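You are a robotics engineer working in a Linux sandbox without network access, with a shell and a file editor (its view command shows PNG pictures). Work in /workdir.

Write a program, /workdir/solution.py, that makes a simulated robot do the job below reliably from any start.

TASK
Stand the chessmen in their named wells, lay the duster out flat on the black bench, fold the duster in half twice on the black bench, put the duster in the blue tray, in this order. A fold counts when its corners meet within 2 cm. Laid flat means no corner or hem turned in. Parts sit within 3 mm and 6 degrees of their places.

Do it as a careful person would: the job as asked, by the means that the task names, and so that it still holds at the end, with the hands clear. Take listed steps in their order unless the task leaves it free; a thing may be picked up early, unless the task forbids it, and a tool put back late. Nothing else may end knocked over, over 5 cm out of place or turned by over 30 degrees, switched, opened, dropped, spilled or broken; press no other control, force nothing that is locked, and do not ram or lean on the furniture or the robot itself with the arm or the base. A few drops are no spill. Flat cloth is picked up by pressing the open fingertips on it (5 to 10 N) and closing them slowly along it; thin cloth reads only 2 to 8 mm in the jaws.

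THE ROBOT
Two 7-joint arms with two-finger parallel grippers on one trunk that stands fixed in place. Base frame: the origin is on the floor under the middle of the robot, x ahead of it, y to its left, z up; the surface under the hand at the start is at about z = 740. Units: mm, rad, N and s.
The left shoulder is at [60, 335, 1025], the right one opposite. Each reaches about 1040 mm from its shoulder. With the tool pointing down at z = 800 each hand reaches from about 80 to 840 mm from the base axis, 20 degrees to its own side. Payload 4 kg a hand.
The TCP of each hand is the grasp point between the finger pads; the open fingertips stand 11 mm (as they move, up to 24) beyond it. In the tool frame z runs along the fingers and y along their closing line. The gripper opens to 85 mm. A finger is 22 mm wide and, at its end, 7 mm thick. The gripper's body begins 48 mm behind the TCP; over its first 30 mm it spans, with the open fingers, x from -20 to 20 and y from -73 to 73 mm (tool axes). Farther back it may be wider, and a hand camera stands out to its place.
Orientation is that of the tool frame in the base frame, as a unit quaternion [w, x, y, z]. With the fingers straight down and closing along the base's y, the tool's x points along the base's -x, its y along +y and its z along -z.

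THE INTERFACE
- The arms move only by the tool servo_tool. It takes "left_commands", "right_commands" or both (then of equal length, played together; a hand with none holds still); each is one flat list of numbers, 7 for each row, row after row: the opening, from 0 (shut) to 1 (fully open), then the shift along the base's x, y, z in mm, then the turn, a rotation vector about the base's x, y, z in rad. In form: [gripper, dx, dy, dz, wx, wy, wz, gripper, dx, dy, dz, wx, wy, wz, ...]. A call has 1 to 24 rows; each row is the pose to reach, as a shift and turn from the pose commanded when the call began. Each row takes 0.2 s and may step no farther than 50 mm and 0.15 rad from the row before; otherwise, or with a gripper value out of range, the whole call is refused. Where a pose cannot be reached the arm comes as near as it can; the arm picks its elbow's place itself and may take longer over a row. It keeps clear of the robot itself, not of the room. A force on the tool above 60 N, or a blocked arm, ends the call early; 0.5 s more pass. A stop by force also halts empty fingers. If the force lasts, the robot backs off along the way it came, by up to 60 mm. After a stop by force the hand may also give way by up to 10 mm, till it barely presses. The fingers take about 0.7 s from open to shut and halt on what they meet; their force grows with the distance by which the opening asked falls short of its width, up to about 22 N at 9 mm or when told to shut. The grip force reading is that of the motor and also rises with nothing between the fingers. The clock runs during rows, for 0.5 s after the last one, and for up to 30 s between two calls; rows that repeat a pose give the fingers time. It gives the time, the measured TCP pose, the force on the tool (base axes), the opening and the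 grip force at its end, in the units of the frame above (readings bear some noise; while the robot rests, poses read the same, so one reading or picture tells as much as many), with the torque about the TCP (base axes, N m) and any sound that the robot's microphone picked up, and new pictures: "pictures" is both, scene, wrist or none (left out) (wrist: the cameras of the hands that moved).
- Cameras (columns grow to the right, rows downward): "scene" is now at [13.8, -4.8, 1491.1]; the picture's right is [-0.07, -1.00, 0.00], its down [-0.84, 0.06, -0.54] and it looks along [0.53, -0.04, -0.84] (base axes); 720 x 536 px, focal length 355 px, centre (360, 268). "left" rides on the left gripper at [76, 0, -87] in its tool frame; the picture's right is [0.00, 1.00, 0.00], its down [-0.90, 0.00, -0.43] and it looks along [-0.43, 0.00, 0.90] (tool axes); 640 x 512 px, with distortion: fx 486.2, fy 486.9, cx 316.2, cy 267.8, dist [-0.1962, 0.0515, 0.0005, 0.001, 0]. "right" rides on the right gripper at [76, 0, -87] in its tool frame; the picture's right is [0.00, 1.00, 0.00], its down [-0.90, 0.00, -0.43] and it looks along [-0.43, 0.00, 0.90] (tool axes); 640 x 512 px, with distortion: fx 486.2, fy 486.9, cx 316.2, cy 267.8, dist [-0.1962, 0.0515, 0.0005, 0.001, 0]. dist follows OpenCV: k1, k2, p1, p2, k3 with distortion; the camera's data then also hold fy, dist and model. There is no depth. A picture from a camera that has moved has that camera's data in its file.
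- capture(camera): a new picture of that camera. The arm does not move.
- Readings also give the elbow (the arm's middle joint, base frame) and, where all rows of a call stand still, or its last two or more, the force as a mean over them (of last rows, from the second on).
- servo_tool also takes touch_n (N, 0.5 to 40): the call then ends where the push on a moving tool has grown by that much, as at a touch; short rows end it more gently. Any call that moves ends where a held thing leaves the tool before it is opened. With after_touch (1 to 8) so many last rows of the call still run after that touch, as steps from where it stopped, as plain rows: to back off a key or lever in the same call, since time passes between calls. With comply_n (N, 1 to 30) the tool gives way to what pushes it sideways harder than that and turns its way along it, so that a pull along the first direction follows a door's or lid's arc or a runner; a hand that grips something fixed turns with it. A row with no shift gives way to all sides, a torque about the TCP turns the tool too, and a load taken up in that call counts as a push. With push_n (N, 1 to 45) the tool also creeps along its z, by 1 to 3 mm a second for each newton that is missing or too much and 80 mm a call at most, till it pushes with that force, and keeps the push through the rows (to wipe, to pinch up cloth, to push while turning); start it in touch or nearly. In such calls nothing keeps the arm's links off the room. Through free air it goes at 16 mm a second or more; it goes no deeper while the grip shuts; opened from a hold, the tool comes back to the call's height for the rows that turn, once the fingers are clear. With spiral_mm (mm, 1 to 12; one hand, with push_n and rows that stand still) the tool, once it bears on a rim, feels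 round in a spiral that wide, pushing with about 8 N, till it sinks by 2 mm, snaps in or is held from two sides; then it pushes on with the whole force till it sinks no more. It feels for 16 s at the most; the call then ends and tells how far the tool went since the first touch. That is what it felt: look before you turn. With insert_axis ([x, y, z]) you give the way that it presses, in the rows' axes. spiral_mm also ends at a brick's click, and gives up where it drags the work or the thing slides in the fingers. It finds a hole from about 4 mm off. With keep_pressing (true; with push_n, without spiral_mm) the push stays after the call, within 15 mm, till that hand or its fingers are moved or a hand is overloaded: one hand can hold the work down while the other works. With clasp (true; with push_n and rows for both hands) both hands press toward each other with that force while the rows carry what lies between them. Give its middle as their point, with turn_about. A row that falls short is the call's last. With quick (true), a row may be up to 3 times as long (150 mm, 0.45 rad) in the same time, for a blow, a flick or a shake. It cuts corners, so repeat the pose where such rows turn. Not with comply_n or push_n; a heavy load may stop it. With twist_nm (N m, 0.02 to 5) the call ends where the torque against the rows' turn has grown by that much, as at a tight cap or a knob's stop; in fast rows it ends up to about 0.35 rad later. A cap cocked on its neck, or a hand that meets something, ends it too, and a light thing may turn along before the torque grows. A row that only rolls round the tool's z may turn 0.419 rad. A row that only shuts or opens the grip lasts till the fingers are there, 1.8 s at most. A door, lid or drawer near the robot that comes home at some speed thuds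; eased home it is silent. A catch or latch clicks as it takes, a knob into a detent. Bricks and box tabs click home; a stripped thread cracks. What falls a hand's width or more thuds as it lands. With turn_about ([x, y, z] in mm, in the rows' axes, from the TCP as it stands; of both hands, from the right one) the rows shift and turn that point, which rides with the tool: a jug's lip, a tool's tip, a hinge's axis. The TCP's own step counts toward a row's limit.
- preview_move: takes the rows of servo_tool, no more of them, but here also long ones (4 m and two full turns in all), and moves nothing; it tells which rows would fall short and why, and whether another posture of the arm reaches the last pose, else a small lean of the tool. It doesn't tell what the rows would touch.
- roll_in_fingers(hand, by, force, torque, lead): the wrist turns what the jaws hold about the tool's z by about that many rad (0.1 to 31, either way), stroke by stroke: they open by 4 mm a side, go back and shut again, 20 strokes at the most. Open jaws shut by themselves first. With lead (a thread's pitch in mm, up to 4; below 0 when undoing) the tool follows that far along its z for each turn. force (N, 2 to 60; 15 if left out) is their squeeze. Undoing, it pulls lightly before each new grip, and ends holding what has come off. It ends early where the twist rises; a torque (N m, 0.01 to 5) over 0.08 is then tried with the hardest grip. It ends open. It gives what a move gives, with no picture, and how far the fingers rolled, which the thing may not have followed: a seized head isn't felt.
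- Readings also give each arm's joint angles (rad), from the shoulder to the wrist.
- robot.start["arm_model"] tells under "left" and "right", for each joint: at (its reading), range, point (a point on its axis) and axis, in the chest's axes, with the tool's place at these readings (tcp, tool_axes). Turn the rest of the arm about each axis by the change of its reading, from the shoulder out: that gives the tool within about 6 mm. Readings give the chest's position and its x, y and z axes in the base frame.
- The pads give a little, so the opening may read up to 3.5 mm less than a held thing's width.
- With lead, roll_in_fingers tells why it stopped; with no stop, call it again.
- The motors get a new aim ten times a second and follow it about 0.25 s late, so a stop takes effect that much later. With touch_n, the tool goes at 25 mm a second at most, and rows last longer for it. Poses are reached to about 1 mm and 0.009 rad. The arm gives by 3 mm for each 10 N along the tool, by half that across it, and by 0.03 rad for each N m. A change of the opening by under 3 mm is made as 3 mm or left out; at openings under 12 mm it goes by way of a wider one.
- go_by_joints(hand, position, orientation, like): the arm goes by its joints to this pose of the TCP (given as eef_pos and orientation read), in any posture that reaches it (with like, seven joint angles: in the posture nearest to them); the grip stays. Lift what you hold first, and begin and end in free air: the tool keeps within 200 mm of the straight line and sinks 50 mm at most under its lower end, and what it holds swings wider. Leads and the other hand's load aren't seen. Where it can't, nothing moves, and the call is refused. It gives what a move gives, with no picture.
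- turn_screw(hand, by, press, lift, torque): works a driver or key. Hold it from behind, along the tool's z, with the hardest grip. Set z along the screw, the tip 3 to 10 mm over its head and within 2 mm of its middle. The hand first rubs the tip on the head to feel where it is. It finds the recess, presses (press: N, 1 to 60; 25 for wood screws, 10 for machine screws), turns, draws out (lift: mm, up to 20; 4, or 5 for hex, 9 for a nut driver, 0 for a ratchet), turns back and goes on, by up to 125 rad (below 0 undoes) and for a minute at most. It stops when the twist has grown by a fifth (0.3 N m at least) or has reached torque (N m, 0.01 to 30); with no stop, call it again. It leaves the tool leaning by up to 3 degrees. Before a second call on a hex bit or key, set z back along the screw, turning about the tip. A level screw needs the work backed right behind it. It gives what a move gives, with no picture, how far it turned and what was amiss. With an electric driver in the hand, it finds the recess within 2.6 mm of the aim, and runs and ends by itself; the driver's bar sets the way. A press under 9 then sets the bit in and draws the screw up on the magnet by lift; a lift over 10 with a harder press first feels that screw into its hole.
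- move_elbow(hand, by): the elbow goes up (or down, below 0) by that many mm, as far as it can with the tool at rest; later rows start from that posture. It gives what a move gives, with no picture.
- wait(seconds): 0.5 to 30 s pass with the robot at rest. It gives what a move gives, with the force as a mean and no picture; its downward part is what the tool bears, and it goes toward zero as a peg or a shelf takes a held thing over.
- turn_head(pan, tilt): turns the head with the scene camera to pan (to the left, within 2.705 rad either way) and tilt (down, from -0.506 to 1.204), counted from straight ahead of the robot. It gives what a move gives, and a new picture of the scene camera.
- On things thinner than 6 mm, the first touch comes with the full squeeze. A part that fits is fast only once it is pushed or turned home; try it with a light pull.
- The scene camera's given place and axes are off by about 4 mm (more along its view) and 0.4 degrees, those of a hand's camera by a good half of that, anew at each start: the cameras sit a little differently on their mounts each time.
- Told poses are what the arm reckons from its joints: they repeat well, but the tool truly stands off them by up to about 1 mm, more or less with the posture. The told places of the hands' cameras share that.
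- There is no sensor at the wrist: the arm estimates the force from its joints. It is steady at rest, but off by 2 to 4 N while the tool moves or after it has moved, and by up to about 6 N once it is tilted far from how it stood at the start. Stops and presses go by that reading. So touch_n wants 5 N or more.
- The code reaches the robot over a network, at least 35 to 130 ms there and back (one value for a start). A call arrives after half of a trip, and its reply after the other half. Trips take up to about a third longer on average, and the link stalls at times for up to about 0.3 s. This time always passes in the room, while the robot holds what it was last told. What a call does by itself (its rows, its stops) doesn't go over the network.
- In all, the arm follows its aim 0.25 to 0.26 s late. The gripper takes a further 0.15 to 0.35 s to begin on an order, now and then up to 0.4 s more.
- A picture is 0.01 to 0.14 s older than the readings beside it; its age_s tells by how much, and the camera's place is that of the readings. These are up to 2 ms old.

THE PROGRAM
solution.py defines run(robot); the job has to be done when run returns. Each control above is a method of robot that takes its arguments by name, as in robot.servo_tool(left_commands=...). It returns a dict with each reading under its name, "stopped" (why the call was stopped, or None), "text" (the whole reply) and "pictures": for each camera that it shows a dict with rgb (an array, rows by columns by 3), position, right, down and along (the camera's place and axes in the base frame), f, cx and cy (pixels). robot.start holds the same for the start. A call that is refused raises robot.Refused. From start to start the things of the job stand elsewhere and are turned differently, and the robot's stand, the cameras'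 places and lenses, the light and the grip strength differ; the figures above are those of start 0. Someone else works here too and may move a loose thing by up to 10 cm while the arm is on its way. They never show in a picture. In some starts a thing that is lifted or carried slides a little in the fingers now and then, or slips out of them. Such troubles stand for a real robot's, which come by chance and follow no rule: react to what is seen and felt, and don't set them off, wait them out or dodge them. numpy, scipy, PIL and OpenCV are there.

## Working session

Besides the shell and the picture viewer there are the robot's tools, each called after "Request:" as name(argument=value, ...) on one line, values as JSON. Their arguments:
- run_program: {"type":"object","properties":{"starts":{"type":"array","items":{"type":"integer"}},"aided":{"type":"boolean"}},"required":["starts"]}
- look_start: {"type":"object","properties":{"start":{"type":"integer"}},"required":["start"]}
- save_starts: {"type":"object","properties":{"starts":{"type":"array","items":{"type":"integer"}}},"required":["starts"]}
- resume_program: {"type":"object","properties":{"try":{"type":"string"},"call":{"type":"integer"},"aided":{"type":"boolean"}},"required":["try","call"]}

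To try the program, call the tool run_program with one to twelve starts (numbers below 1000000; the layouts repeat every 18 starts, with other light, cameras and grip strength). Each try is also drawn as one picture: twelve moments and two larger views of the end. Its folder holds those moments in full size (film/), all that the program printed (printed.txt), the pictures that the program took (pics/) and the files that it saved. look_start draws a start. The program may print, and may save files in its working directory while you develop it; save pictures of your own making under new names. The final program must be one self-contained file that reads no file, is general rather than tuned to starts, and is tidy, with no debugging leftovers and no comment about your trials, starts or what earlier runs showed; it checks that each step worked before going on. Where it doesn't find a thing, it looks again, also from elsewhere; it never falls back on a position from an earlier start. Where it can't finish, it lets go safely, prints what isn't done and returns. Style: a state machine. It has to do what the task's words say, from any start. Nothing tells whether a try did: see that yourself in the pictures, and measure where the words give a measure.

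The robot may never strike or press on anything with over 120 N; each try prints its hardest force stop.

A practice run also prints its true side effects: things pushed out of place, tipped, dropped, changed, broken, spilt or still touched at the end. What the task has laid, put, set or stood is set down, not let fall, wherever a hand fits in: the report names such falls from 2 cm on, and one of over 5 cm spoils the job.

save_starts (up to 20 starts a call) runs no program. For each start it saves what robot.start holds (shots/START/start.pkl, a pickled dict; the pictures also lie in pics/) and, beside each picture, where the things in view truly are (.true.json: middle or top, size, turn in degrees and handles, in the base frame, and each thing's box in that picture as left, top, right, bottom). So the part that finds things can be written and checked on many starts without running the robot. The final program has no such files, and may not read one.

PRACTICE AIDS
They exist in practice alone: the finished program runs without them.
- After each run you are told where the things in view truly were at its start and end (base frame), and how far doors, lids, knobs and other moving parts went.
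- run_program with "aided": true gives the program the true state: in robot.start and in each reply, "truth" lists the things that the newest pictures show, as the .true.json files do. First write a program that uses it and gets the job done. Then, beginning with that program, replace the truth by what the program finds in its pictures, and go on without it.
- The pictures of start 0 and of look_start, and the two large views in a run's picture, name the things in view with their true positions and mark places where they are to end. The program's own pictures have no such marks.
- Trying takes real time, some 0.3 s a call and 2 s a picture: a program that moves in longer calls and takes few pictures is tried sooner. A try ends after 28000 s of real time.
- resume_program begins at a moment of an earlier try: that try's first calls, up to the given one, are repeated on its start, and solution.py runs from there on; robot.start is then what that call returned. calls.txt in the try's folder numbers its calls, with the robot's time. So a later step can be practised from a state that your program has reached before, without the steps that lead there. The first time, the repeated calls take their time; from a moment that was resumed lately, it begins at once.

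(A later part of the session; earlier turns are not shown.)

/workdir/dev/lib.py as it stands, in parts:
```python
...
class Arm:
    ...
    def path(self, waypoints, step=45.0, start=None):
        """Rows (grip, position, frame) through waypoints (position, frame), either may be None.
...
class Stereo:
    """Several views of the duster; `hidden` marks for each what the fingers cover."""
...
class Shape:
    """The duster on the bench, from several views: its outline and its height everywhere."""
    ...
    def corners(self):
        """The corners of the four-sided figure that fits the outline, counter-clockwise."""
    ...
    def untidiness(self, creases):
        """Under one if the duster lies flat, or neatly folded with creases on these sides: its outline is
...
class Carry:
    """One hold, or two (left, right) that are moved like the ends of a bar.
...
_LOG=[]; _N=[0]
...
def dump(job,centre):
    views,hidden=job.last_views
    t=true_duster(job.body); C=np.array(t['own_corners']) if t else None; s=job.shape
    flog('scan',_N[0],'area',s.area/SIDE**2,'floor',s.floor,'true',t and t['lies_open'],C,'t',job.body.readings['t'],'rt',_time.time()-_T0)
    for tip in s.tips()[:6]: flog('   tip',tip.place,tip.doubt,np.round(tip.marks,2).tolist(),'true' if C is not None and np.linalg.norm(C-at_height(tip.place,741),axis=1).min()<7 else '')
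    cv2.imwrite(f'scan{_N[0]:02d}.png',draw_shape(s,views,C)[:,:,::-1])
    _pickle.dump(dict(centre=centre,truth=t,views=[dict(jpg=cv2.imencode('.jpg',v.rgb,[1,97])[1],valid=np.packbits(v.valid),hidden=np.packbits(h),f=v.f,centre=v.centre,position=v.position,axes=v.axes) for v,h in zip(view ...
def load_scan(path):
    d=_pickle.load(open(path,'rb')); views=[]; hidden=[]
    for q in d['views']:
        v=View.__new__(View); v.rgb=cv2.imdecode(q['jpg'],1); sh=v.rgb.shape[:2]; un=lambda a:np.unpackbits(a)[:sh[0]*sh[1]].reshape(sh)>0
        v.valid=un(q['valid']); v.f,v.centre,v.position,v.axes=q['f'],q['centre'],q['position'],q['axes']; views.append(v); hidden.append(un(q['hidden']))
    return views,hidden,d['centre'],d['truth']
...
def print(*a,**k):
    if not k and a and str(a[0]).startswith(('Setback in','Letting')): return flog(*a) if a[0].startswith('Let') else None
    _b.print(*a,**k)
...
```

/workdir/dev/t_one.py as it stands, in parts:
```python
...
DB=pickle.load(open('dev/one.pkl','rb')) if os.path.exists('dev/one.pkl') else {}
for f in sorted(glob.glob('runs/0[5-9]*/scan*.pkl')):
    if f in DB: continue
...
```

```bash
cd /workdir; cat src/z_job.py; cat src/h_duster.py; cat dev/e_batch.py; cat dev/dbg.py
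```

```text
# ---------------------------------------------------------------- the whole job

PATIENCE = 7  # setbacks in a row after which a part of the job is given up
MISREADINGS = (ValueError, IndexError, np.linalg.LinAlgError, cv2.error)


class Job(Chess, Cloth):
    """The state machine. A state is a method that returns the next state, or None at the end of its part."""

    def __init__(self, robot):
        super().__init__(robot)
        self.clearings = 0

    def prepare(self):
        """Finds the bench's edge and the things on it, and measures the tray."""
        self.park()
        self.front = find_front_edge(self.body.aim_head((480, -100, BENCH_Z)))
        self.survey_bench()
        self.calibrate_on_tray()

    def clear_stand(self):
        """Takes the duster out of the way if it lies against the stand or keeps a chessman from being taken."""
        found = self.survey_bench()
        if self.heap is None or self.failures > 1:
            self.heap = None
            shape = self.examine_at(middle_of(self.spot_duster()))
            near = [np.linalg.norm(shape.outline - place, axis=1).min() < 60 for place in self.loose_places()]
            hinders = self.failures > 3 and (any(near) or len(self.men) < len(WELLS))
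            flog('clear?',found and self.stand.distance(shape.outline).min(),near) #DBG
            if self.clearings < 3 and (not found or self.stand.distance(shape.outline).min() < 12 or hinders):
                self.move_duster()
                self.clearings += 1
                return self.clear_stand
            self.heap = shape.surface
            self.park(self.right)
        return self.look_closer(found)

    def recover(self):
        """Sets down whatever the hands hold and raises them."""
        if self.held and self.left.opening < 4:
            self.held = None
        try:
            if self.held:
                self.put_aside()
            self.put_down()
        except Setback as setback:
            print(f'Letting go on the spot: {setback}.')
            self.let_go()
        apart = at_height(self.left.position - self.right.position, 0)
        aside = max(280 - np.linalg.norm(apart), 0) / 2 * unit(apart)
        rises = {arm: max(BENCH_Z + 175 - arm.position[2], 0) * UP for arm in self.body.arms}
        if any(rise.any() for rise in rises.values()) or aside.any():
            shares = [(t, 0) for t in np.arange(1, 7) / 6] + [(1, t) for t in np.arange(1, 5) / 4]
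            self.body.servo({arm: [[arm.grip / FULL_OPENING, *up * rise + out * arm.side * aside, 0, 0, 0] for up, out in shares]
                             for arm, rise in rises.items()})
        for arm in self.body.arms:
            arm.straighten()

    def let_go(self):
        """Lowers each shut hand till it touches, and opens it."""
        for arm in self.body.arms:
            if arm.grip == 0 and arm.opening > 0.9:
                arm.shift((BENCH_Z + 5 - arm.fingertips[2]) * UP, step=5, touch_n=7)
                arm.set_grip(arm.opening + 20)
        self.held = None

    def work(self, first, most_states):
        """Runs the states from `first` on, and again after each setback. Tells whether they came to their end."""
        state, self.failures = first, 0
        for _ in range(most_states):
            try:
                flog('STATE',state.__name__,'t',self.body.readings['t'],'rt',_time.time()-_T0) #DBG
                save_state(self,state) #DBG
                state = state()
            except (Setback, *MISREADINGS) as setback:
                print(f'Setback in {state.__name__}: {setback}.')
                setback_log(self,setback) #DBG
                state, self.failures = first, self.failures + 1
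                with contextlib.suppress(Setback):
                    self.recover()
            if state is None or self.failures > PATIENCE:
                break
        with contextlib.suppress(Setback):
            self.recover()
        return state is None

    def run(self):
        chess_done = duster_done = False
        if self.work(self.prepare, 10):
            self.work(self.clear_stand, 150)
            duster_done = self.work(self.find_duster, 90)
            chess_done = self.work(self.survey, 50)
        with contextlib.suppress(Setback):
            self.park()
        if not chess_done:
            print(f'Not done: only {len(self.seated)} of the {len(WELLS)} chessmen are seen to stand in their wells.')
        if not duster_done:
            print('Not done: the duster does not lie in the tray, laid flat and folded twice.')
        if chess_done and duster_done:
            print('Done.')


def run(robot):
    Job(robot).run()


# ---------------------------------------------------------------- the duster's shape

SIDE = 290.0
FLAT_SIDE = 293.0  # as its outline measures when it lies flat
CLOTH_Z = BENCH_Z + 1.0


def fit_line(points):
    """A point on the best line, its direction (first point to last) and the points' scatter."""
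    middle = points.mean(0)
    direction = np.linalg.svd(points - middle, full_matrices=False)[2][0]
    direction *= np.sign(direction @ (points[-1] - points[0])) or 1
    return middle, direction, np.std((points - middle) @ left_of(direction))


def crossing(a, along_a, b, along_b):
    slant = left_of(along_a) @ along_b
    return b + along_b * (left_of(along_a) @ (a - b)) / (slant if abs(slant) > 0.05 else 0.05)


class Spot:
    """A place on the duster's outline: a corner or a piece of hem, unless `doubt` is high."""

    def __init__(self, index, place, hems, marks, scales):
        self.index, self.place, self.hems, self.marks = index, place, hems, np.array(marks)
        self.inward = unit(left_of(hems[1] - hems[0]))
        self.is_tip = hems[0] @ hems[1] > -0.9
        self.doubt = float(np.sum(np.log1p((self.marks / scales) ** 2)) + self.is_tip * 10 * max(abs(marks[0]) - 0.3, 0))


def weave(view, yellow):
    """The cloth's fine texture, free of shading and of even contrast."""
    inside = ndimage.binary_erosion(yellow).astype(np.float32)
    shade = np.log(view.rgb[..., :2].mean(2, dtype=np.float32) + 10) * inside

    def smoothed(sigma):
        return cv2.GaussianBlur(shade, (0, 0), sigma) / (cv2.GaussianBlur(inside, (0, 0), sigma) + 1e-4)

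    texture = (smoothed(0.8) - smoothed(2.8)) * inside
    return texture / np.sqrt(cv2.GaussianBlur(texture ** 2, (0, 0), 3.5) + 1e-5)


class Stereo:
    """Several views of the duster; `hidden` marks for each what the fingers cover."""

    def __init__(self, views, hidden):
        self.views, self.masks = views, [yellow_mask(view) for view in views]
        self.layers = [np.dstack([weave(view, mask), signed_distance(mask | covered | ~view.valid),
                                  view.valid & ~covered]).astype(np.float32)
                       for view, mask, covered in zip(views, self.masks, hidden)]

    def compare(self, points):
        """For each point: how well the views agree on the weave there, how many pixels it lies
        outside the duster in any of them, and how many of them show it."""
        texture, outside, known = np.moveaxis(
            [view.sample(layer, points) for view, layer in zip(self.views, self.layers)], -1, 0)
        count, outside = known.sum(0), outside.max(0)
        agreement = (texture.sum(0) ** 2 - (texture ** 2).sum(0)) / np.maximum(count * (count - 1), 6)
        return agreement * ((outside <= 0) & (count > 1.5)), outside, count


class Shape:
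    """The duster on the bench, from several views: its outline and its height everywhere."""

    def __init__(self, stereo, around):
        places = np.concatenate([view.on_plane(np.argwhere(mask)[::20, ::-1], CLOTH_Z)[:, :2]
                                 for view, mask in zip(stereo.views, stereo.masks)])
        places = places[np.abs(places - around).max(1) < 330]
        if len(places) < 100:
            raise Setback('the duster is not to be seen')
        self.plan = plan = Plan(np.round(places.min(0)) - 25, np.round(places.max(0)) + 25, 1.0)
        levels = np.cumsum(np.linspace(1.2, 2.6, 42)) - 5.2
        matches, inside = [], np.zeros(plan.shape, bool)
        for level in levels:
            match, outside, count = stereo.compare(at_height(plan.points, CLOTH_Z + level))
            weight = cv2.GaussianBlur(np.float32((outside <= 0) & (count > 1.5)), (0, 0), 3.5) + 0.15
            match = (cv2.GaussianBlur(match, (0, 0), 3.5) + 0.4 * cv2.GaussianBlur(match, (0, 0), 9)) / weight
            matches.append(np.where(outside < 1.5, match, -1))
            inside |= (outside <= 0) & (count > 0.5 + (level > 2)) & (level > -1)
        found = blobs(inside, 2000)
        if not found:
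            raise Setback('the duster is not to be seen')
        self.mask = np.zeros(plan.shape, bool)
        self.mask[found[0][:, 1], found[0][:, 0]] = True
        self.mask = ndimage.binary_fill_holes(self.mask)
        self.area, self.centre = float(self.mask.sum()), plan.places(found[0].mean(0))
        self.outline = self._outline()
        self.height = self._height(np.array(matches), levels)
        chords = np.roll(self.outline, -6, 0) - np.roll(self.outline, 6, 0)
        bearings = np.arctan2(chords[:, 1], chords[:, 0])
        self.bend = wrap(np.roll(bearings, -6) - np.roll(bearings, 6))
        self.inward = heading(bearings + np.pi / 2).T
        self.rim = np.median([self.height_at(self.outline + depth * self.inward) for depth in (4, 8, 12)], 0)

    def _height(self, matches, levels):
        """The best matching level in each cell, counted from where the cloth lies lowest."""
        best = np.clip(matches.argmax(0), 1, len(levels) - 2)
        before, top, after = (np.take_along_axis(matches, best[None] + k, 0)[0] for k in (-1, 0, 1))
        between = np.clip(0.5 * (before - after) / np.minimum(before + after - 2 * top, -1e-6), -0.5, 0.5)
        height = cv2.medianBlur(np.interp(best + between, np.arange(len(levels)), levels).astype(np.float32), 5)
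        core = ndimage.binary_erosion(self.mask, iterations=3)
        height = height[tuple(ndimage.distance_transform_edt(~core, return_distances=False, return_indices=True))]
        low = height[core & (height < 2.0)]
        self.floor = float(np.percentile(low, 35)) if len(low) > 1500 else 0.0
        return height - self.floor

    def _outline(self):
        """The outline, counter-clockwise, a point to the millimetre."""
        contours, _ = cv2.findContours(self.mask.astype(np.uint8), cv2.RETR_EXTERNAL, cv2.CHAIN_APPROX_NONE)
        points = ndimage.gaussian_filter1d(self.plan.places(max(contours, key=len)[:, 0]), 1.0, 0, mode='wrap')
        if cv2.contourArea(points.astype(np.float32), True) < 0:
            points = points[::-1]
        loop = np.concatenate([points, points[:1]])
        marks = np.append(0, np.cumsum(np.linalg.norm(np.diff(loop, axis=0), axis=1)))
        return np.stack([np.interp(np.arange(0, marks[-1] - 0.5), marks, c) for c in loop.T], 1)

    def stretch(self, first, last):
        return self.outline[np.arange(first, last) % len(self.outline)]

    def covers(self, points):
        return self.plan.value(self.mask, points) > 0.5

    def height_at(self, points):
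        return self.plan.value(self.height, points)

    @property
    def surface(self):
        sparse = self.mask[::6, ::6]
        return at_height(self.plan.points[::6, ::6][sparse], CLOTH_Z + self.height[::6, ::6][sparse])

    def corners(self):
        """The corners of the four-sided figure that fits the outline, counter-clockwise."""
        corners = cv2.boxPoints(cv2.minAreaRect(self.outline.astype(np.float32))).astype(float)
        if cv2.contourArea(corners.astype(np.float32), True) < 0:
            corners = corners[::-1]
        for reach in (30, 14, 8):
            lines = []
            for a, b in zip(corners, np.roll(corners, -1, 0)):
                along = unit(b - a)
                run, off = (self.outline - a) @ along / np.linalg.norm(b - a), (self.outline - a) @ left_of(along)
                near = (np.abs(run - 0.5) < 0.42) & (np.abs(off) < reach)
                lines.append(fit_line(self.outline[near])[:2] if near.sum() > 30 else (a, along))
            corners = np.array([crossing(*lines[k - 1], *lines[k]) for k in range(4)])
        return corners

    def untidiness(self, creases):
        """Under one if the duster lies flat, or neatly folded with creases on these sides: its outline is
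        then a full rectangle of the right size, sharp at the duster's own corners, and nothing stands up."""
        corners, folds = self.corners(), len(creases)
        sides = np.roll(corners, -1, 0) - corners
        lengths = np.linalg.norm(sides, axis=1)

        def off_creases(points):
            return np.all([points @ side < (corners @ side).max() - 40 for side in creases], 0) & np.ones(points.shape[:-1], bool)

        excess = np.sort(lengths) - FLAT_SIDE / np.array([(1, 1, 1, 1), (2, 2, 1, 1), (2, 2, 2, 2)][folds])
        beyond = np.max([(self.outline - a) @ -left_of(unit(side)) for a, side in zip(corners, sides)], 0)
        missing = np.linalg.norm(self.outline - corners[:, None], axis=2).min(1)
        skew = np.sum(sides * np.roll(sides, 1, 0), 1) / (lengths * np.roll(lengths, 1))
        heights = self.height[ndimage.binary_erosion(self.mask, iterations=4) & off_creases(self.plan.points)]
        marks = [excess.max() / (11, 12, 7.5)[folds], -excess.min() / (11, 11, 20)[folds],
                 np.max(np.abs(beyond) / np.where(off_creases(self.outline), (8, 8, 6.5)[folds], 16)),
                 np.max(missing / np.where(off_creases(corners), (7, 8.5, 6)[folds], 22)),
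                 np.abs(skew).max() / (0.1, 0.12, 0.18)[folds],
                 np.subtract(*np.percentile(heights, [99.5, 10])) / (12, 13, 10.5)[folds],
                 (1 - 2 ** folds * self.area / FLAT_SIDE ** 2) / (0.009, 0.07, 0.13)[folds]]
        flog('  untidy',folds,np.round(marks,2).tolist(),lengths) #DBG
        return max(marks)

    def has_moved(self, view, hidden):
        """Whether a new view shows the duster elsewhere."""
        cells, heights = self.plan.points[self.mask], self.height[self.mask]
        points = np.concatenate([at_height(cells, CLOTH_Z + share * heights) for share in (0, 0.5, 1)])
        pixels = np.round(view.project(points)).astype(int)
        pixels = pixels[((pixels >= 0) & (pixels < view.valid.shape[::-1])).all(1)]
        expected = np.zeros(view.valid.shape, bool)
        expected[pixels[:, 1], pixels[:, 0]] = True
        expected, yellow, clear = grow(expected, 3), yellow_mask(view), view.valid & ~grow(hidden, 14)
        wrong = (expected & ~grow(yellow, 16)) | (yellow & ~grow(expected, 12))
        flog('  moved?',np.sum(wrong & clear)/max(np.sum(expected & clear),1),np.sum(expected & clear)) #DBG
        return np.sum(wrong & clear) > 0.08 * np.sum(expected & clear) + 1500

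    def tips(self):
        before = self.outline - np.roll(self.outline, 14, 0)
        after = np.roll(self.outline, -14, 0) - self.outline
        bend = wrap(np.arctan2(*after.T[::-1]) - np.arctan2(*before.T[::-1]))
        peaks = (bend == ndimage.maximum_filter1d(bend, 25, mode='wrap')) & (bend > 0.6)
        return sorted((self._tip(k) for k in np.flatnonzero(peaks)), key=lambda tip: tip.doubt)

    def _tip(self, k):
        sides = self.stretch(k - 30, k - 3)[::-1], self.stretch(k + 4, k + 31)
        (a, along_a, scatter_a), (b, along_b, scatter_b) = map(fit_line, sides)
        angle = np.arccos(np.clip(along_a @ along_b, -1, 1))
        rounding = np.linalg.norm(self.stretch(k - 4, k + 5) - crossing(a, along_a, b, along_b), axis=1).min()
        steps = Plan((4, 4), (36, 36), 2).points.reshape(-1, 2)
        heights = self.height_at(self.outline[k] + steps[steps.sum(1) < 52] @ [along_a, along_b])
        marks = [angle - np.pi / 2, max(rounding - 1.5, 0), max(scatter_a, scatter_b),
                 max(np.median(heights), 0), np.subtract(*np.percentile(heights, [90, 10]))]
        return Spot(k, self.outline[k], (along_a, along_b), marks, [0.22, 1.6, 0.6, 2.5, 4.0])

    def hems(self):
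        """Spots along the outline where it runs straight and low."""
        spots, steps = [], Plan((-18, 4), (19, 44), 2).points.reshape(-1, 2)
        for k in range(0, len(self.outline), 10):
            _, along, scatter = fit_line(self.stretch(k - 16, k + 17))
            heights = self.height_at(self.outline[k] + steps @ [along, left_of(along)])
            marks = [scatter, max(np.median(heights), 0), np.subtract(*np.percentile(heights, [90, 10]))]
            if scatter < 1.0 and self.rim[k] < 6:
                spots.append(Spot(k, self.outline[k], (-along, along), marks, [0.6, 2.5, 5.0]))
        return spots

    def joined(self, a, b):
        """Whether one smooth, low hem runs counter-clockwise from spot `a` to spot `b`."""
        length = (b.index - a.index) % len(self.outline)
        between = (a.index + np.arange(16 * a.is_tip, length - 16 * b.is_tip)) % len(self.outline)
        return 40 < length < SIDE + 20 and np.abs(self.bend[between]).max() < 0.3 and np.median(self.rim[between]) < 3.2

    def folds_facing(self, way):
        """How many millimetres of the outline are folds that face this way or the opposite one."""
        return np.sum(np.clip((self.rim - 2) / 3, 0, 1) * (self.inward @ way) ** 4)
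_SN=[0]
def SNAP(job,txt,arm=None):
    b=job.body; arm=arm or (job.right if job.right.grip==0 else job.left); v=b.look(arm.name); t=true_duster(b)
    im=cv2.resize(v.rgb[75:525,28:703],(300,200),interpolation=cv2.INTER_AREA); cv2.putText(im,f'{_N[0]} {txt} {arm.name[0]} {job.left.opening:.1f} {job.right.opening:.1f}',(3,14),0,.45,(255,0,0),1)
    cv2.imwrite(f'snap{_SN[0]:02d}_{txt}.png',im[...,::-1]); _SN[0]+=1
    if t:
        C=np.array(t['own_corners']); flog('  snap',txt,'call',_TR[1],*[x for a in b.arms for x in (a.name[0],a.fingertips,a.opening)],(C-arm.fingertips).round().astype(int).tolist())
def run(robot):
    job=Job(robot)
    job.work(job.prepare,10); job.work(job.clear_stand,150); n=len(job.seated)
    done=job.work(job.find_duster,40); t=true_duster(job.body); C=np.array(t['own_corners']) if t else np.zeros((4,3))
    ok=done and job.work(job.survey,50)
    job.park(); log('seated',n,ok,'duster',done,'gap',np.linalg.norm(C[:,None]-C,axis=2).max(),'t',job.body.readings['t'],'rt',_time.time()-_T0)

# ---- DEV ONLY
import time as _time, json as _json
_T0=_time.time()
def log(*a):
    print(*[np.round(v,1).tolist() if isinstance(v,np.ndarray) else (round(float(v),2) if isinstance(v,(float,np.floating)) else v) for v in a],flush=True)
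def brief(arm,tag=''):
    r=arm.body.readings; log(tag,'t',r['t'],arm.name[0],arm.position,'F',arm.reading('contact_force'),'o',arm.opening,'g',arm.reading('grip_force'),(r['stopped'] or '')[:40],'rt',round(_time.time()-_T0))
def truth(body,name='duster',cam='scene'):
    if cam: body.look(cam)
    out=[t for t in body.readings.get('truth',[]) if t['name']==name]
    if name=='duster':
        if not out: return None
        t=out[0]; log('duster',np.array(t['own_corners']).astype(int).tolist(),'open',t['lies_open'],'top',t['top_z'],'t',body.readings['t'],'rt',round(_time.time()-_T0)); return np.array(t['own_corners'],float)
    return out
def loadpic(path):
    path=path[:-4] if path.endswith('.png') else path
    d=_json.load(open(path+'.json')); d['rgb']=cv2.imread(path+'.png')[:,:,::-1].copy(); return d
def crop(path,size=90,out=450):
    v=View(loadpic(path)); bl=blobs(yellow_mask(v))
    if not bl: return cv2.resize(v.rgb,(out,out))
    c=((bl[0].min(0)+bl[0].max(0))/2).astype(int); size=max(size,int(np.ptp(bl[0],axis=0).max()/2+10))
    im=cv2.copyMakeBorder(v.rgb,500,500,500,500,cv2.BORDER_CONSTANT)[c[1]+500-size:c[1]+500+size,c[0]+500-size:c[0]+500+size]
    im=cv2.resize(im,(out,out),interpolation=cv2.INTER_CUBIC); p=path.split('/'); cv2.putText(im,p[-3][-7:]+' '+p[-1][:5],(3,14),0,.5,(0,255,0),1); return im
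def sheet(ims,cols=4,out='pics/m.png'):
    ims=list(ims)
    while len(ims)%cols: ims.append(ims[0]*0)
    cv2.imwrite(out,np.vstack([np.hstack(ims[i:i+cols]) for i in range(0,len(ims),cols)])[:,:,::-1])
import pickle as _pickle
_LOG=[]; _N=[0]
def flog(*a):
    if not _LOG: _LOG.append(open('log.txt','w'))
    print(*[np.round(v,1).tolist() if isinstance(v,np.ndarray) else (round(float(v),2) if isinstance(v,(float,np.floating)) else v) for v in a],file=_LOG[0],flush=True)
def true_duster(body):
    t=[t for t in body.readings.get('truth') or [] if t['name']=='duster']
    return t[0] if t else None
_TR=[]
def trace(body,control,arguments):
    if not _TR: _TR.append(open('trace.txt','w')); _TR.append(0)
    _TR[1]+=1; r=body.readings; f=lambda k,n=0:' '.join(f'{v:.{n}f}' for v in np.atleast_1d(r.get(k,0)))
    print(_TR[1],f"{r['t']:.1f}",control[:7],*[f'{k}={v}' for k,v in arguments.items() if 'comm' not in k and np.isscalar(v)],*[f"|{a[0]} {f(a+'_eef_pos',1)} F {f(a+'_contact_force',1)} o {f(a+'_opening',1)} q {f(a+'_joint angles',1)}" for a in ('left','right')],(r.get('stopped') or '')[:70],file=_TR[0],flush=True)
def draw_shape(shape,views,C=None,marks=(),half=220):
    p=Plan(shape.centre-half,shape.centre+half+.5,1.); H=shape.plan.value(shape.height,p.points); M=shape.covers(p.points)
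    v=views[0]; im=v.sample(v.rgb,at_height(p.points,CLOTH_Z+ndimage.gaussian_filter(H,3)*M)).astype(np.uint8)
    col=cv2.applyColorMap(np.clip(np.sqrt((np.maximum(H,-1)+1)/45)*255,0,255).astype(np.uint8),cv2.COLORMAP_TURBO)[...,::-1]*M[...,None]
    out=[]
    for k,im in enumerate((im,col)):
        im=im[::-1,::-1].astype(np.uint8).copy(); Q=lambda q:tuple(int(v) for v in np.array(im.shape[1::-1])-1-np.round(p.pixels(q)))
        if C is not None:
            for c in C: cv2.circle(im,Q(c),5,(0,255,0) if c[2]<745 else (255,255,255),1)
        if k:
            for t in shape.tips()[:6]: cv2.putText(im,f'{t.doubt:.0f}',Q(t.place-14*t.inward-[5,-5]),0,.55,(255,255,255),2)
        else: cv2.putText(im,f'c {shape.centre[0]:.0f},{shape.centre[1]:.0f} a{shape.area/SIDE**2:.2f}',(4,2*half-6),0,.5,(255,255,255),1)
        out.append(im[:2*half,:2*half])
    return np.vstack(out)
def dump(job,centre):
    views,hidden=job.last_views
    t=true_duster(job.body); C=np.array(t['own_corners']) if t else None; s=job.shape
    flog('scan',_N[0],'area',s.area/SIDE**2,'floor',s.floor,'true',t and t['lies_open'],C,'t',job.body.readings['t'],'rt',_time.time()-_T0)
    for tip in s.tips()[:6]: flog('   tip',tip.place,tip.doubt,np.round(tip.marks,2).tolist(),'true' if C is not None and np.linalg.norm(C-at_height(tip.place,741),axis=1).min()<7 else '')
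    cv2.imwrite(f'scan{_N[0]:02d}.png',draw_shape(s,views,C)[:,:,::-1])
    _pickle.dump(dict(centre=centre,truth=t,views=[dict(jpg=cv2.imencode('.jpg',v.rgb,[1,97])[1],valid=np.packbits(v.valid),hidden=np.packbits(h),f=v.f,centre=v.centre,position=v.position,axes=v.axes) for v,h in zip(views,hidden)]),open(f'scan{_N[0]:02d}.pkl','wb')); _N[0]+=1
def load_scan(path):
    d=_pickle.load(open(path,'rb')); views=[]; hidden=[]
    for q in d['views']:
        v=View.__new__(View); v.rgb=cv2.imdecode(q['jpg'],1); sh=v.rgb.shape[:2]; un=lambda a:np.unpackbits(a)[:sh[0]*sh[1]].reshape(sh)>0
        v.valid=un(q['valid']); v.f,v.centre,v.position,v.axes=q['f'],q['centre'],q['position'],q['axes']; views.append(v); hidden.append(un(q['hidden']))
    return views,hidden,d['centre'],d['truth']
def SNAP(job,txt,arm=None): pass
def dump_views(name,views,hidden,**more):
    _pickle.dump(dict(centre=more,truth=None,views=[dict(jpg=cv2.imencode('.jpg',v.rgb,[1,97])[1],valid=np.packbits(v.valid),hidden=np.packbits(h),f=v.f,centre=v.centre,position=v.position,axes=v.axes) for v,h in zip(views,hidden)]),open(name,'wb'))
def setback_log(job,e):
    import traceback
    flog('SETBACK',repr(e),'t',job.body.readings['t'],'call',_TR and _TR[1])
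    if not isinstance(e,Setback): flog(traceback.format_exc()); raise SystemExit(traceback.format_exc()[-700:])
    for t in job.body.readings.get('truth') or []:
        if t['name'].startswith('red') and t.get('tilt'): flog('   true',t)
def run_pics(run,cam='left'):
    """call number -> picture path"""
    import glob,re
    calls=[int(l.split()[0]) for l in open(f'runs/{run}/trace.txt') if f'camera={cam}' in l]
    files=[f for f in sorted(glob.glob(f'runs/{run}/pics/*_{cam}.png'),key=lambda f:int(f.split('/')[-1].split('_')[0])) if '/000_' not in f]
    return dict(zip(calls,files))
def run_view(run,call,cam='left',err=None):
    """view, and an arm stand-in, from a finished run"""
    import types
    pic=loadpic(run_pics(run,cam)[call]); v=View(pic,err)
    l=[l for l in open(f'runs/{run}/trace.txt') if l.split()[0]==str(call)][0].split('|')[1 if cam=='left' else 2].split()
    C=np.array([[0,1,0],[-.902,0,-.431],[-.431,0,.902]]).T
    arm=types.SimpleNamespace(position=np.array(l[1:4],float),opening=float(l[l.index('o')+1]),frame=Rotation.from_matrix(v.told[1]@C.T).as_matrix())
    return v,arm
def overlay(red,man,size=300,gain=1.):
    v=red.view; px=v.project(man.place(man.rim(v))); c=((px.min(0)+px.max(0))/2).astype(int); s=int(np.ptp(px,axis=0).max()/2+15)
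    im=np.clip(v.rgb*gain,0,255).astype(np.uint8); im[~red.clear]//=2
    cut=lambda a:cv2.resize(cv2.copyMakeBorder(a,400,400,400,400,0)[c[1]+400-s:c[1]+400+s,c[0]+400-s:c[0]+400+s],(size,size),interpolation=cv2.INTER_CUBIC)
    im=cut(im); m=cut(red.distance)<0; im[m^ndimage.binary_erosion(m)]=(0,160,255)
    for p in (px-c+s+.5)*size/2/s: cv2.circle(im,tuple(int(x) for x in p),1,(0,255,0),-1)
    return im
def hold_log(job,man,seen,deep):
    arm=job.left; T=[t for t in job.body.readings.get('truth') or [] if t['name']=='red '+man.kind.name.lower()]
    t=min(T,key=lambda t:np.linalg.norm(t['centre']-man.middle)) if T else None
    flog('  in hand',_TR[1],man.kind.name,(seen.position-man.position)@arm.frame,seen.misfit,seen.swelling,'deep',(deep.position-man.position)@arm.frame,deep.misfit,'o',arm.opening,'TRUE',*(((t['centre']-arm.position)@arm.frame,(t['centre']-seen.middle)@arm.frame,t['tilt']) if t else ()))
import builtins as _b
def print(*a,**k):
    if not k and a and str(a[0]).startswith(('Setback in','Letting')): return flog(*a) if a[0].startswith('Let') else None
    _b.print(*a,**k)
def save_state(job,state):
    f=lambda a:None if a is None else np.round(np.array(a,float),5).tolist()
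    d=dict(call=_TR and _TR[1],state=state.__name__,front=f(job.front),stand=f(job.stand and job.stand.pose),tray=f(job.tray and job.tray.pose),labels=job.labels and list(job.labels),seated=[int(w) for w in job.seated],
        lane=job.lane and f([*job.lane.pose,job.lane.front,job.lane.back]),creases=f(job.creases),expected=f(job.expected),leaflet=job.leaflet and f(job.leaflet.solid[:2,:2]),mount={k:f(v) for k,v in job.body.mount_errors.items()})
    open('states.txt','a').write(_json.dumps(d)+'\n')
def restore(robot,d):
    job=Job(robot); job.front=d['front']; job.stand=Stand(*d['stand']); job.tray=Tray(*d['tray']); job.labels=d['labels']; job.seated=set(d['seated'])
    if d['lane']: job.lane=Plate(*d['lane'][:3]); job.lane.front,job.lane.back=d['lane'][3:]
    job.creases=[np.array(c) for c in d['creases']]; job.expected=np.array(d['expected']); job.body.mount_errors={k:np.array(v) for k,v in d['mount'].items()}
    if d['leaflet']: job.leaflet=Leaflet(*np.array(d['leaflet']))
    for a in job.body.arms:
        if a.opening<8: a.grip=0.0
    return job
```

```bash
cd /workdir; cat dev/t_fold.py; echo ------; cat dev/t_scan.py; echo -----; cat dev/t_flat.py; echo ----; cat dev/brief.py; cat dev/t_two.py
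```

```text
import sys; sys.path.insert(0,'dev')
from t_off import *
import types,io
class Done(Exception): pass
def rect(c,yaw,half):
    return Plate(*c,yaw).place(np.array([(-1,-1),(1,-1),(1,1),(-1,1)])*half,BENCH_Z)[:,:2]
rng=np.random.default_rng(int(sys.argv[1]))
for n in (list(map(int,sys.argv[2:])) or range(18)):
    job=offline(n); job.loose=[]; job.seated=set(range(8)); buf=io.StringIO(); lib._LOG[0]=buf
    job.front+=8; job.choose_lane(); t0=time.time()
    job.pick_up=lambda carry:None; job.hang_and_lay=lambda *a:None; job.take_both_layers=lambda *a:None
    c=job.lane.centre+rng.uniform(-20,20,2)*(1,.5); yaw=job.lane.yaw+rng.uniform(-.06,.06); half=np.array([146,146])
    try:
        for k,step in enumerate((job.first_fold,job.second_fold,job.put_in_tray)):
            C=rect(c,yaw,half); job.shape=types.SimpleNamespace(corners=lambda:C); step()
            c=job.expected; yaw=bearing(job.creases[-1]); half=np.array([73,146 if k==0 else 73])
    except Setback as e: print('FAIL',k,end=' ')
    L=buf.getvalue().splitlines(); print(n,round(job.front),np.round(job.lane.centre),round(np.degrees(job.lane.yaw)),'|'.join(l[5:] for l in L if 'hang' in l),round(time.time()-t0),flush=True)
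------
import sys,re,json; sys.path.insert(0,'dev')
from t_off import *
def from_log(run,n):
    s=int(run.split('start')[1]); job=offline(s%18); job.loose=[]; job.seated=set(range(8)); job.labels=['BISHOP','QUEEN','KING','BISHOP','ROOK','KNIGHT','KNIGHT','ROOK']
    for l in open(f'runs/{run}/log.txt'):
        L=[json.loads(x) for x in re.findall(r'\[[-0-9., ]*\]',l)]
        if l.startswith('tray ['): job.tray=Tray(*L[2]); job.front=float(l.split()[-1])
        if l.startswith('tray view') : job.tray=Tray(*L[0])
        if l.startswith('lane'): w=l.split(']')[1].split(); job.lane=Plate(*L[0][:2],np.radians(float(w[0]))); job.lane.front,job.lane.back=float(w[1]),float(w[2])
        if l.startswith(f'scan {n} '): break
    views,hidden,c,t=load_scan(f'runs/{run}/scan{n:02d}.pkl'); job.shape=Shape(Stereo(views,hidden),c); job.truth=t
    return job
-----
from t_plan import *
import lib,re
out=[]
for run in sorted(glob.glob('runs/034*')+glob.glob('runs/033*')):
    for f in sorted(glob.glob(run+'/scan*.pkl')):
        d=pickle.load(open(f,'rb')); t=d['truth']
        if t and t['lies_open']>=.9:
            views,hidden,c,t=load_scan(f); s=Shape(views,hidden,c); out.append((f,s,t,draw_shape(s,views,np.array(t['own_corners']),half=190)))
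pickle.dump(out,open('dev/flat.pkl','wb')); print(len(out))
----
import re,sys,glob,json,numpy as np
# one line per run: states of the cloth part, setbacks
for f in sorted(glob.glob(f'runs/{sys.argv[1]}_start*/log.txt'),key=lambda f:int(f.split('start')[1].split('/')[0])):
    out=[]; st=''
    for l in open(f):
        w=l.split()
        if not w: continue
        if w[0]=='STATE':
            st=w[1]
            if st in('first_fold','second_fold','put_in_tray','move_duster','find_duster'): out.append({'first_fold':'F1','second_fold':'F2','put_in_tray':'TRAY','move_duster':'mv','find_duster':'find'}[st]+(f'@{float(w[3]):.0f}' if st=='find_duster' else ''))
        elif w[0]=='spread': out.append(w[3])
        elif w[0]=='scan' and w[1]!='by':
            m=re.search(r'\[\[.*\]\]',l); C=np.array(json.loads(m.group())) if m else None; a=float(w[3])
            if out and out[-1] in('F1','F2','TRAY') and C is not None:
                D=np.linalg.norm(C[:,None]-C,axis=2); out[-1]+='('+(f'{np.sort(D,1)[:,1].max():.0f}' if out[-1]=='F1' else f'{D.max():.0f}')+')'
            else: out.append(f'{a*100:.0f}')
        elif w[0]=='untidy': u=max(json.loads(re.search(r'\[.*?\]',l).group())); out[-1]+=f'u{u:.1f}' if u<2 else ''
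        elif w[0]=='SETBACK': out.append('!'+st+':'+re.sub(r"SETBACK Setback\(.(the )?|.\) t [0-9.]* call",'',l.strip()).replace('hand did not arrive','')[-48:]+'!')
    print(f[9:-8],' '.join(out)[:int(sys.argv[2]) if len(sys.argv)>2 else 420])
import sys,glob,pickle,os; sys.path.insert(0,'dev')
import lib; from lib import *
lib._LOG.append(open('/dev/null','w'))
# cache shapes of twice-folded scans
DB=pickle.load(open('dev/two.pkl','rb')) if os.path.exists('dev/two.pkl') else {}
for f in sorted(glob.glob('runs/0[4-9]*/scan*.pkl')):
    if f in DB: continue
    d=pickle.load(open(f,'rb')); t=d['truth']; DB[f]=None
    if not t: continue
    C=np.array(t['own_corners']); g=np.linalg.norm(C[:,None]-C,axis=2).max()
    if g>60: continue
    views,hidden,c,t=load_scan(f); sh=Shape(Stereo(views,hidden),c)
    if .2<sh.area/SIDE**2<.31: DB[f]=(sh,C,g)
pickle.dump(DB,open('dev/two.pkl','wb'))
if __name__=='__main__':
  for f,v in sorted(((f,v) for f,v in DB.items() if v),key=lambda x:x[1][2]):
    sh,C,g=v; cs=sh.corners(); k=np.linalg.norm(cs-C[:,:2].mean(0),axis=1).argmin(); cs=np.roll(cs,-k,0); L=np.linalg.norm(np.roll(cs,-1,0)-cs,axis=1)
    sides=np.roll(cs,-1,0)-cs; beyond=np.max([(sh.outline-a)@-left_of(unit(s)) for a,s in zip(cs,sides)],0); miss=[np.linalg.norm(sh.outline-c,axis=1).min() for c in cs]
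    h=sh.height+sh.floor; core=ndimage.binary_erosion(sh.mask,iterations=4); far=core&((sh.plan.points[...,0]<cs[:,0].max()-45))
    print(f[5:-4].replace('start','').replace('/scan','-'),'tray' if sh.centre[1]<-280 else 'bench','gap',round(g),'L',L.round().astype(int),'bey',round(beyond.min()),round(beyond.max()),'miss',np.round(miss).astype(int),'h',np.percentile(h[core],[10,50,99]).round(),np.percentile(h[far],99).round(),'dz',round(np.ptp(C[:,2])))
```

```bash
cd /workdir; cat > dev/t_zero.py <<'EOF'
import sys,glob,pickle,os,io; sys.path.insert(0,'dev')
import lib; from lib import *
buf=io.StringIO(); lib._LOG.append(buf)
DB=pickle.load(open('dev/zero.pkl','rb')) if os.path.exists('dev/zero.pkl') else {}
for f in sorted(glob.glob('runs/0[5-9]*/scan*.pkl')):
    if f in DB: continue
    d=pickle.load(open(f,'rb')); t=d['truth']; DB[f]=None
    if not t or t['lies_open']<.96: continue
    views,hidden,c,t=load_scan(f); sh=Shape(Stereo(views,hidden),c)
    DB[f]=(sh,t)
pickle.dump(DB,open('dev/zero.pkl','wb'))
if __name__=='__main__':
  rows=[]
  for f,v in DB.items():
    if not v: continue
    sh,t=v; C=np.array(t['own_corners']); buf.truncate(0); buf.seek(0); u=sh.untidiness([])
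    cs=sh.corners(); d=np.linalg.norm(cs[:,None]-C[:,:2],axis=2).min(1)
    rows.append((u,f[5:-4].replace('start','').replace('/scan','-'),round(u,2),'open',t['lies_open'],'top',t['top_z'],'cz',int(C[:,2].max()),'cd',int(d.max()),buf.getvalue().strip()[9:]))
  for r in sorted(rows): print(*r[1:])
EOF
(timeout 550 python3 dev/t_zero.py > /tmp/zero.txt 2>&1 &) ; timeout 500 python3 dev/t_fold.py 0 12 3 13 0 6 8 1; sleep 45; cut -c1-150 /tmp/zero.txt | head -70
```

```text
Traceback (most recent call last):
  File "/workdir/dev/t_fold.py", line 15, in <module>
    C=rect(c,yaw,half); job.shape=types.SimpleNamespace(corners=lambda:C); step()
                                                                           ~~~~^^
  File "/workdir/dev/lib.py", line 2618, in put_in_tray
    self.hover([hold], [hold.pose(110)])
    ~~~~~~~~~~^^^^^^^^^^^^^^^^^^^^^^^^^^
  File "/workdir/dev/lib.py", line 2154, in hover
    self.travel(arm, *self.stand_by(arm))
    ~~~~~~~~~~~^^^^^^^^^^^^^^^^^^^^^^^^^^
  File "/workdir/dev/lib.py", line 1309, in travel
    return arm.move(*ends, *across, *([(goal, frame)] if last[2] > goal[2] + 1 else []), step=step)
           ~~~~~~~~^^^^^^^^^^^^^^^^^^^^^^^^^^^^^^^^^^^^^^^^^^^^^^^^^^^^^^^^^^^^^^^^^^^^^^^^^^^^^^^^
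  File "/workdir/dev/lib.py", line 208, in move
    self.body.play({self: self.path(waypoints, step)})
    ~~~~~~~~~~~~~~^^^^^^^^^^^^^^^^^^^^^^^^^^^^^^^^^^^^
  File "/workdir/dev/lib.py", line 260, in play
    stopped = self.servo(rows)
  File "/workdir/dev/lib.py", line 245, in servo
    return bool(self.call('servo_tool', **commands, **options)['stopped'])
                ~~~~~~~~~^^^^^^^^^^^^^^^^^^^^^^^^^^^^^^^^^^^^^
  File "/workdir/dev/lib.py", line 235, in call
    reply = getattr(self.robot, control)(**arguments)
            ~~~~~~~^^^^^^^^^^^^^^^^^^^^^
AttributeError: 'Fake' object has no attribute 'servo_tool'
```

```bash
cd /workdir; python3 - <<'EOF'
s=open('dev/t_fold.py').read()
s=s.replace("job.take_both_layers=lambda *a:None","job.take_both_layers=lambda *a:None; job.hover=lambda *a:None; job.pinch=lambda *a,**k:None; lib.Carry.follow_hands=lambda s:None")
open('dev/t_fold.py','w').write(s)
EOF
timeout 500 python3 dev/t_fold.py 0 12 3 13 0 6 8 1; cut -c1-150 /tmp/zero.txt | head -70
```

```text
12 228 [ 502. -159.] -8  5.74 3.0 2 [467.0, -237.5] -90 0.1 11| 6.7 2.47 2 [512.9, -110.2] -12 0.2 -12| 1.32 0 1 [491.0, -408.0] 0 0.5 12 7
3 228 [ 474. -103.] 0  3.43 1.09 2 [439.0, -24.5] 90 0.3 -3| 4.25 0.68 2 [524.5, -53.0] 0 0.2 0| 1.22 0 1 [491.0, -402.0] 0 0.5 0 7
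13 278 [496. -54.] 0  2.86 0.65 2 [496.0, 24.5] 90 0.5 0| 3.36 0.34 2 [546.5, -54.0] 0 0.2 0| 1.22 0 1 [541.0, -352.0] 0 0.5 0 7
0 228 [ 502. -145.] -8  3.07 1.36 2 [495.5, -34.0] 75 0.5 -4| 5.43 1.38 2 [512.9, -96.2] -12 0.2 3| 1.32 0 1 [491.0, -452.0] 0 0.5 12 12
6 228 [ 474. -138.] 0  3.23 1.33 2 [467.5, -27.0] 75 0.5 73| 4.53 0.54 2 [524.5, -88.0] 0 0.2 15| 1.22 0 1 [491.0, -452.0] 0 0.5 0 17
8 328 [546. -96.] 0  4.64 1.83 2 [573.3, 5.9] 75 0.3 75| 3.89 0.72 2 [596.5, -96.0] 0 0.2 15| 1.19 0 1 [591.0, -402.0] 0 0.3 0 15
1 228 [474.  44.] 0  1.57 0.27 2 [474.0, -34.5] -90 0.5 3| 4.01 0.45 2 [524.5, 44.0] 0 0.2 0| 1.22 0 1 [491.0, -258.0] 0 0.5 0 11
```

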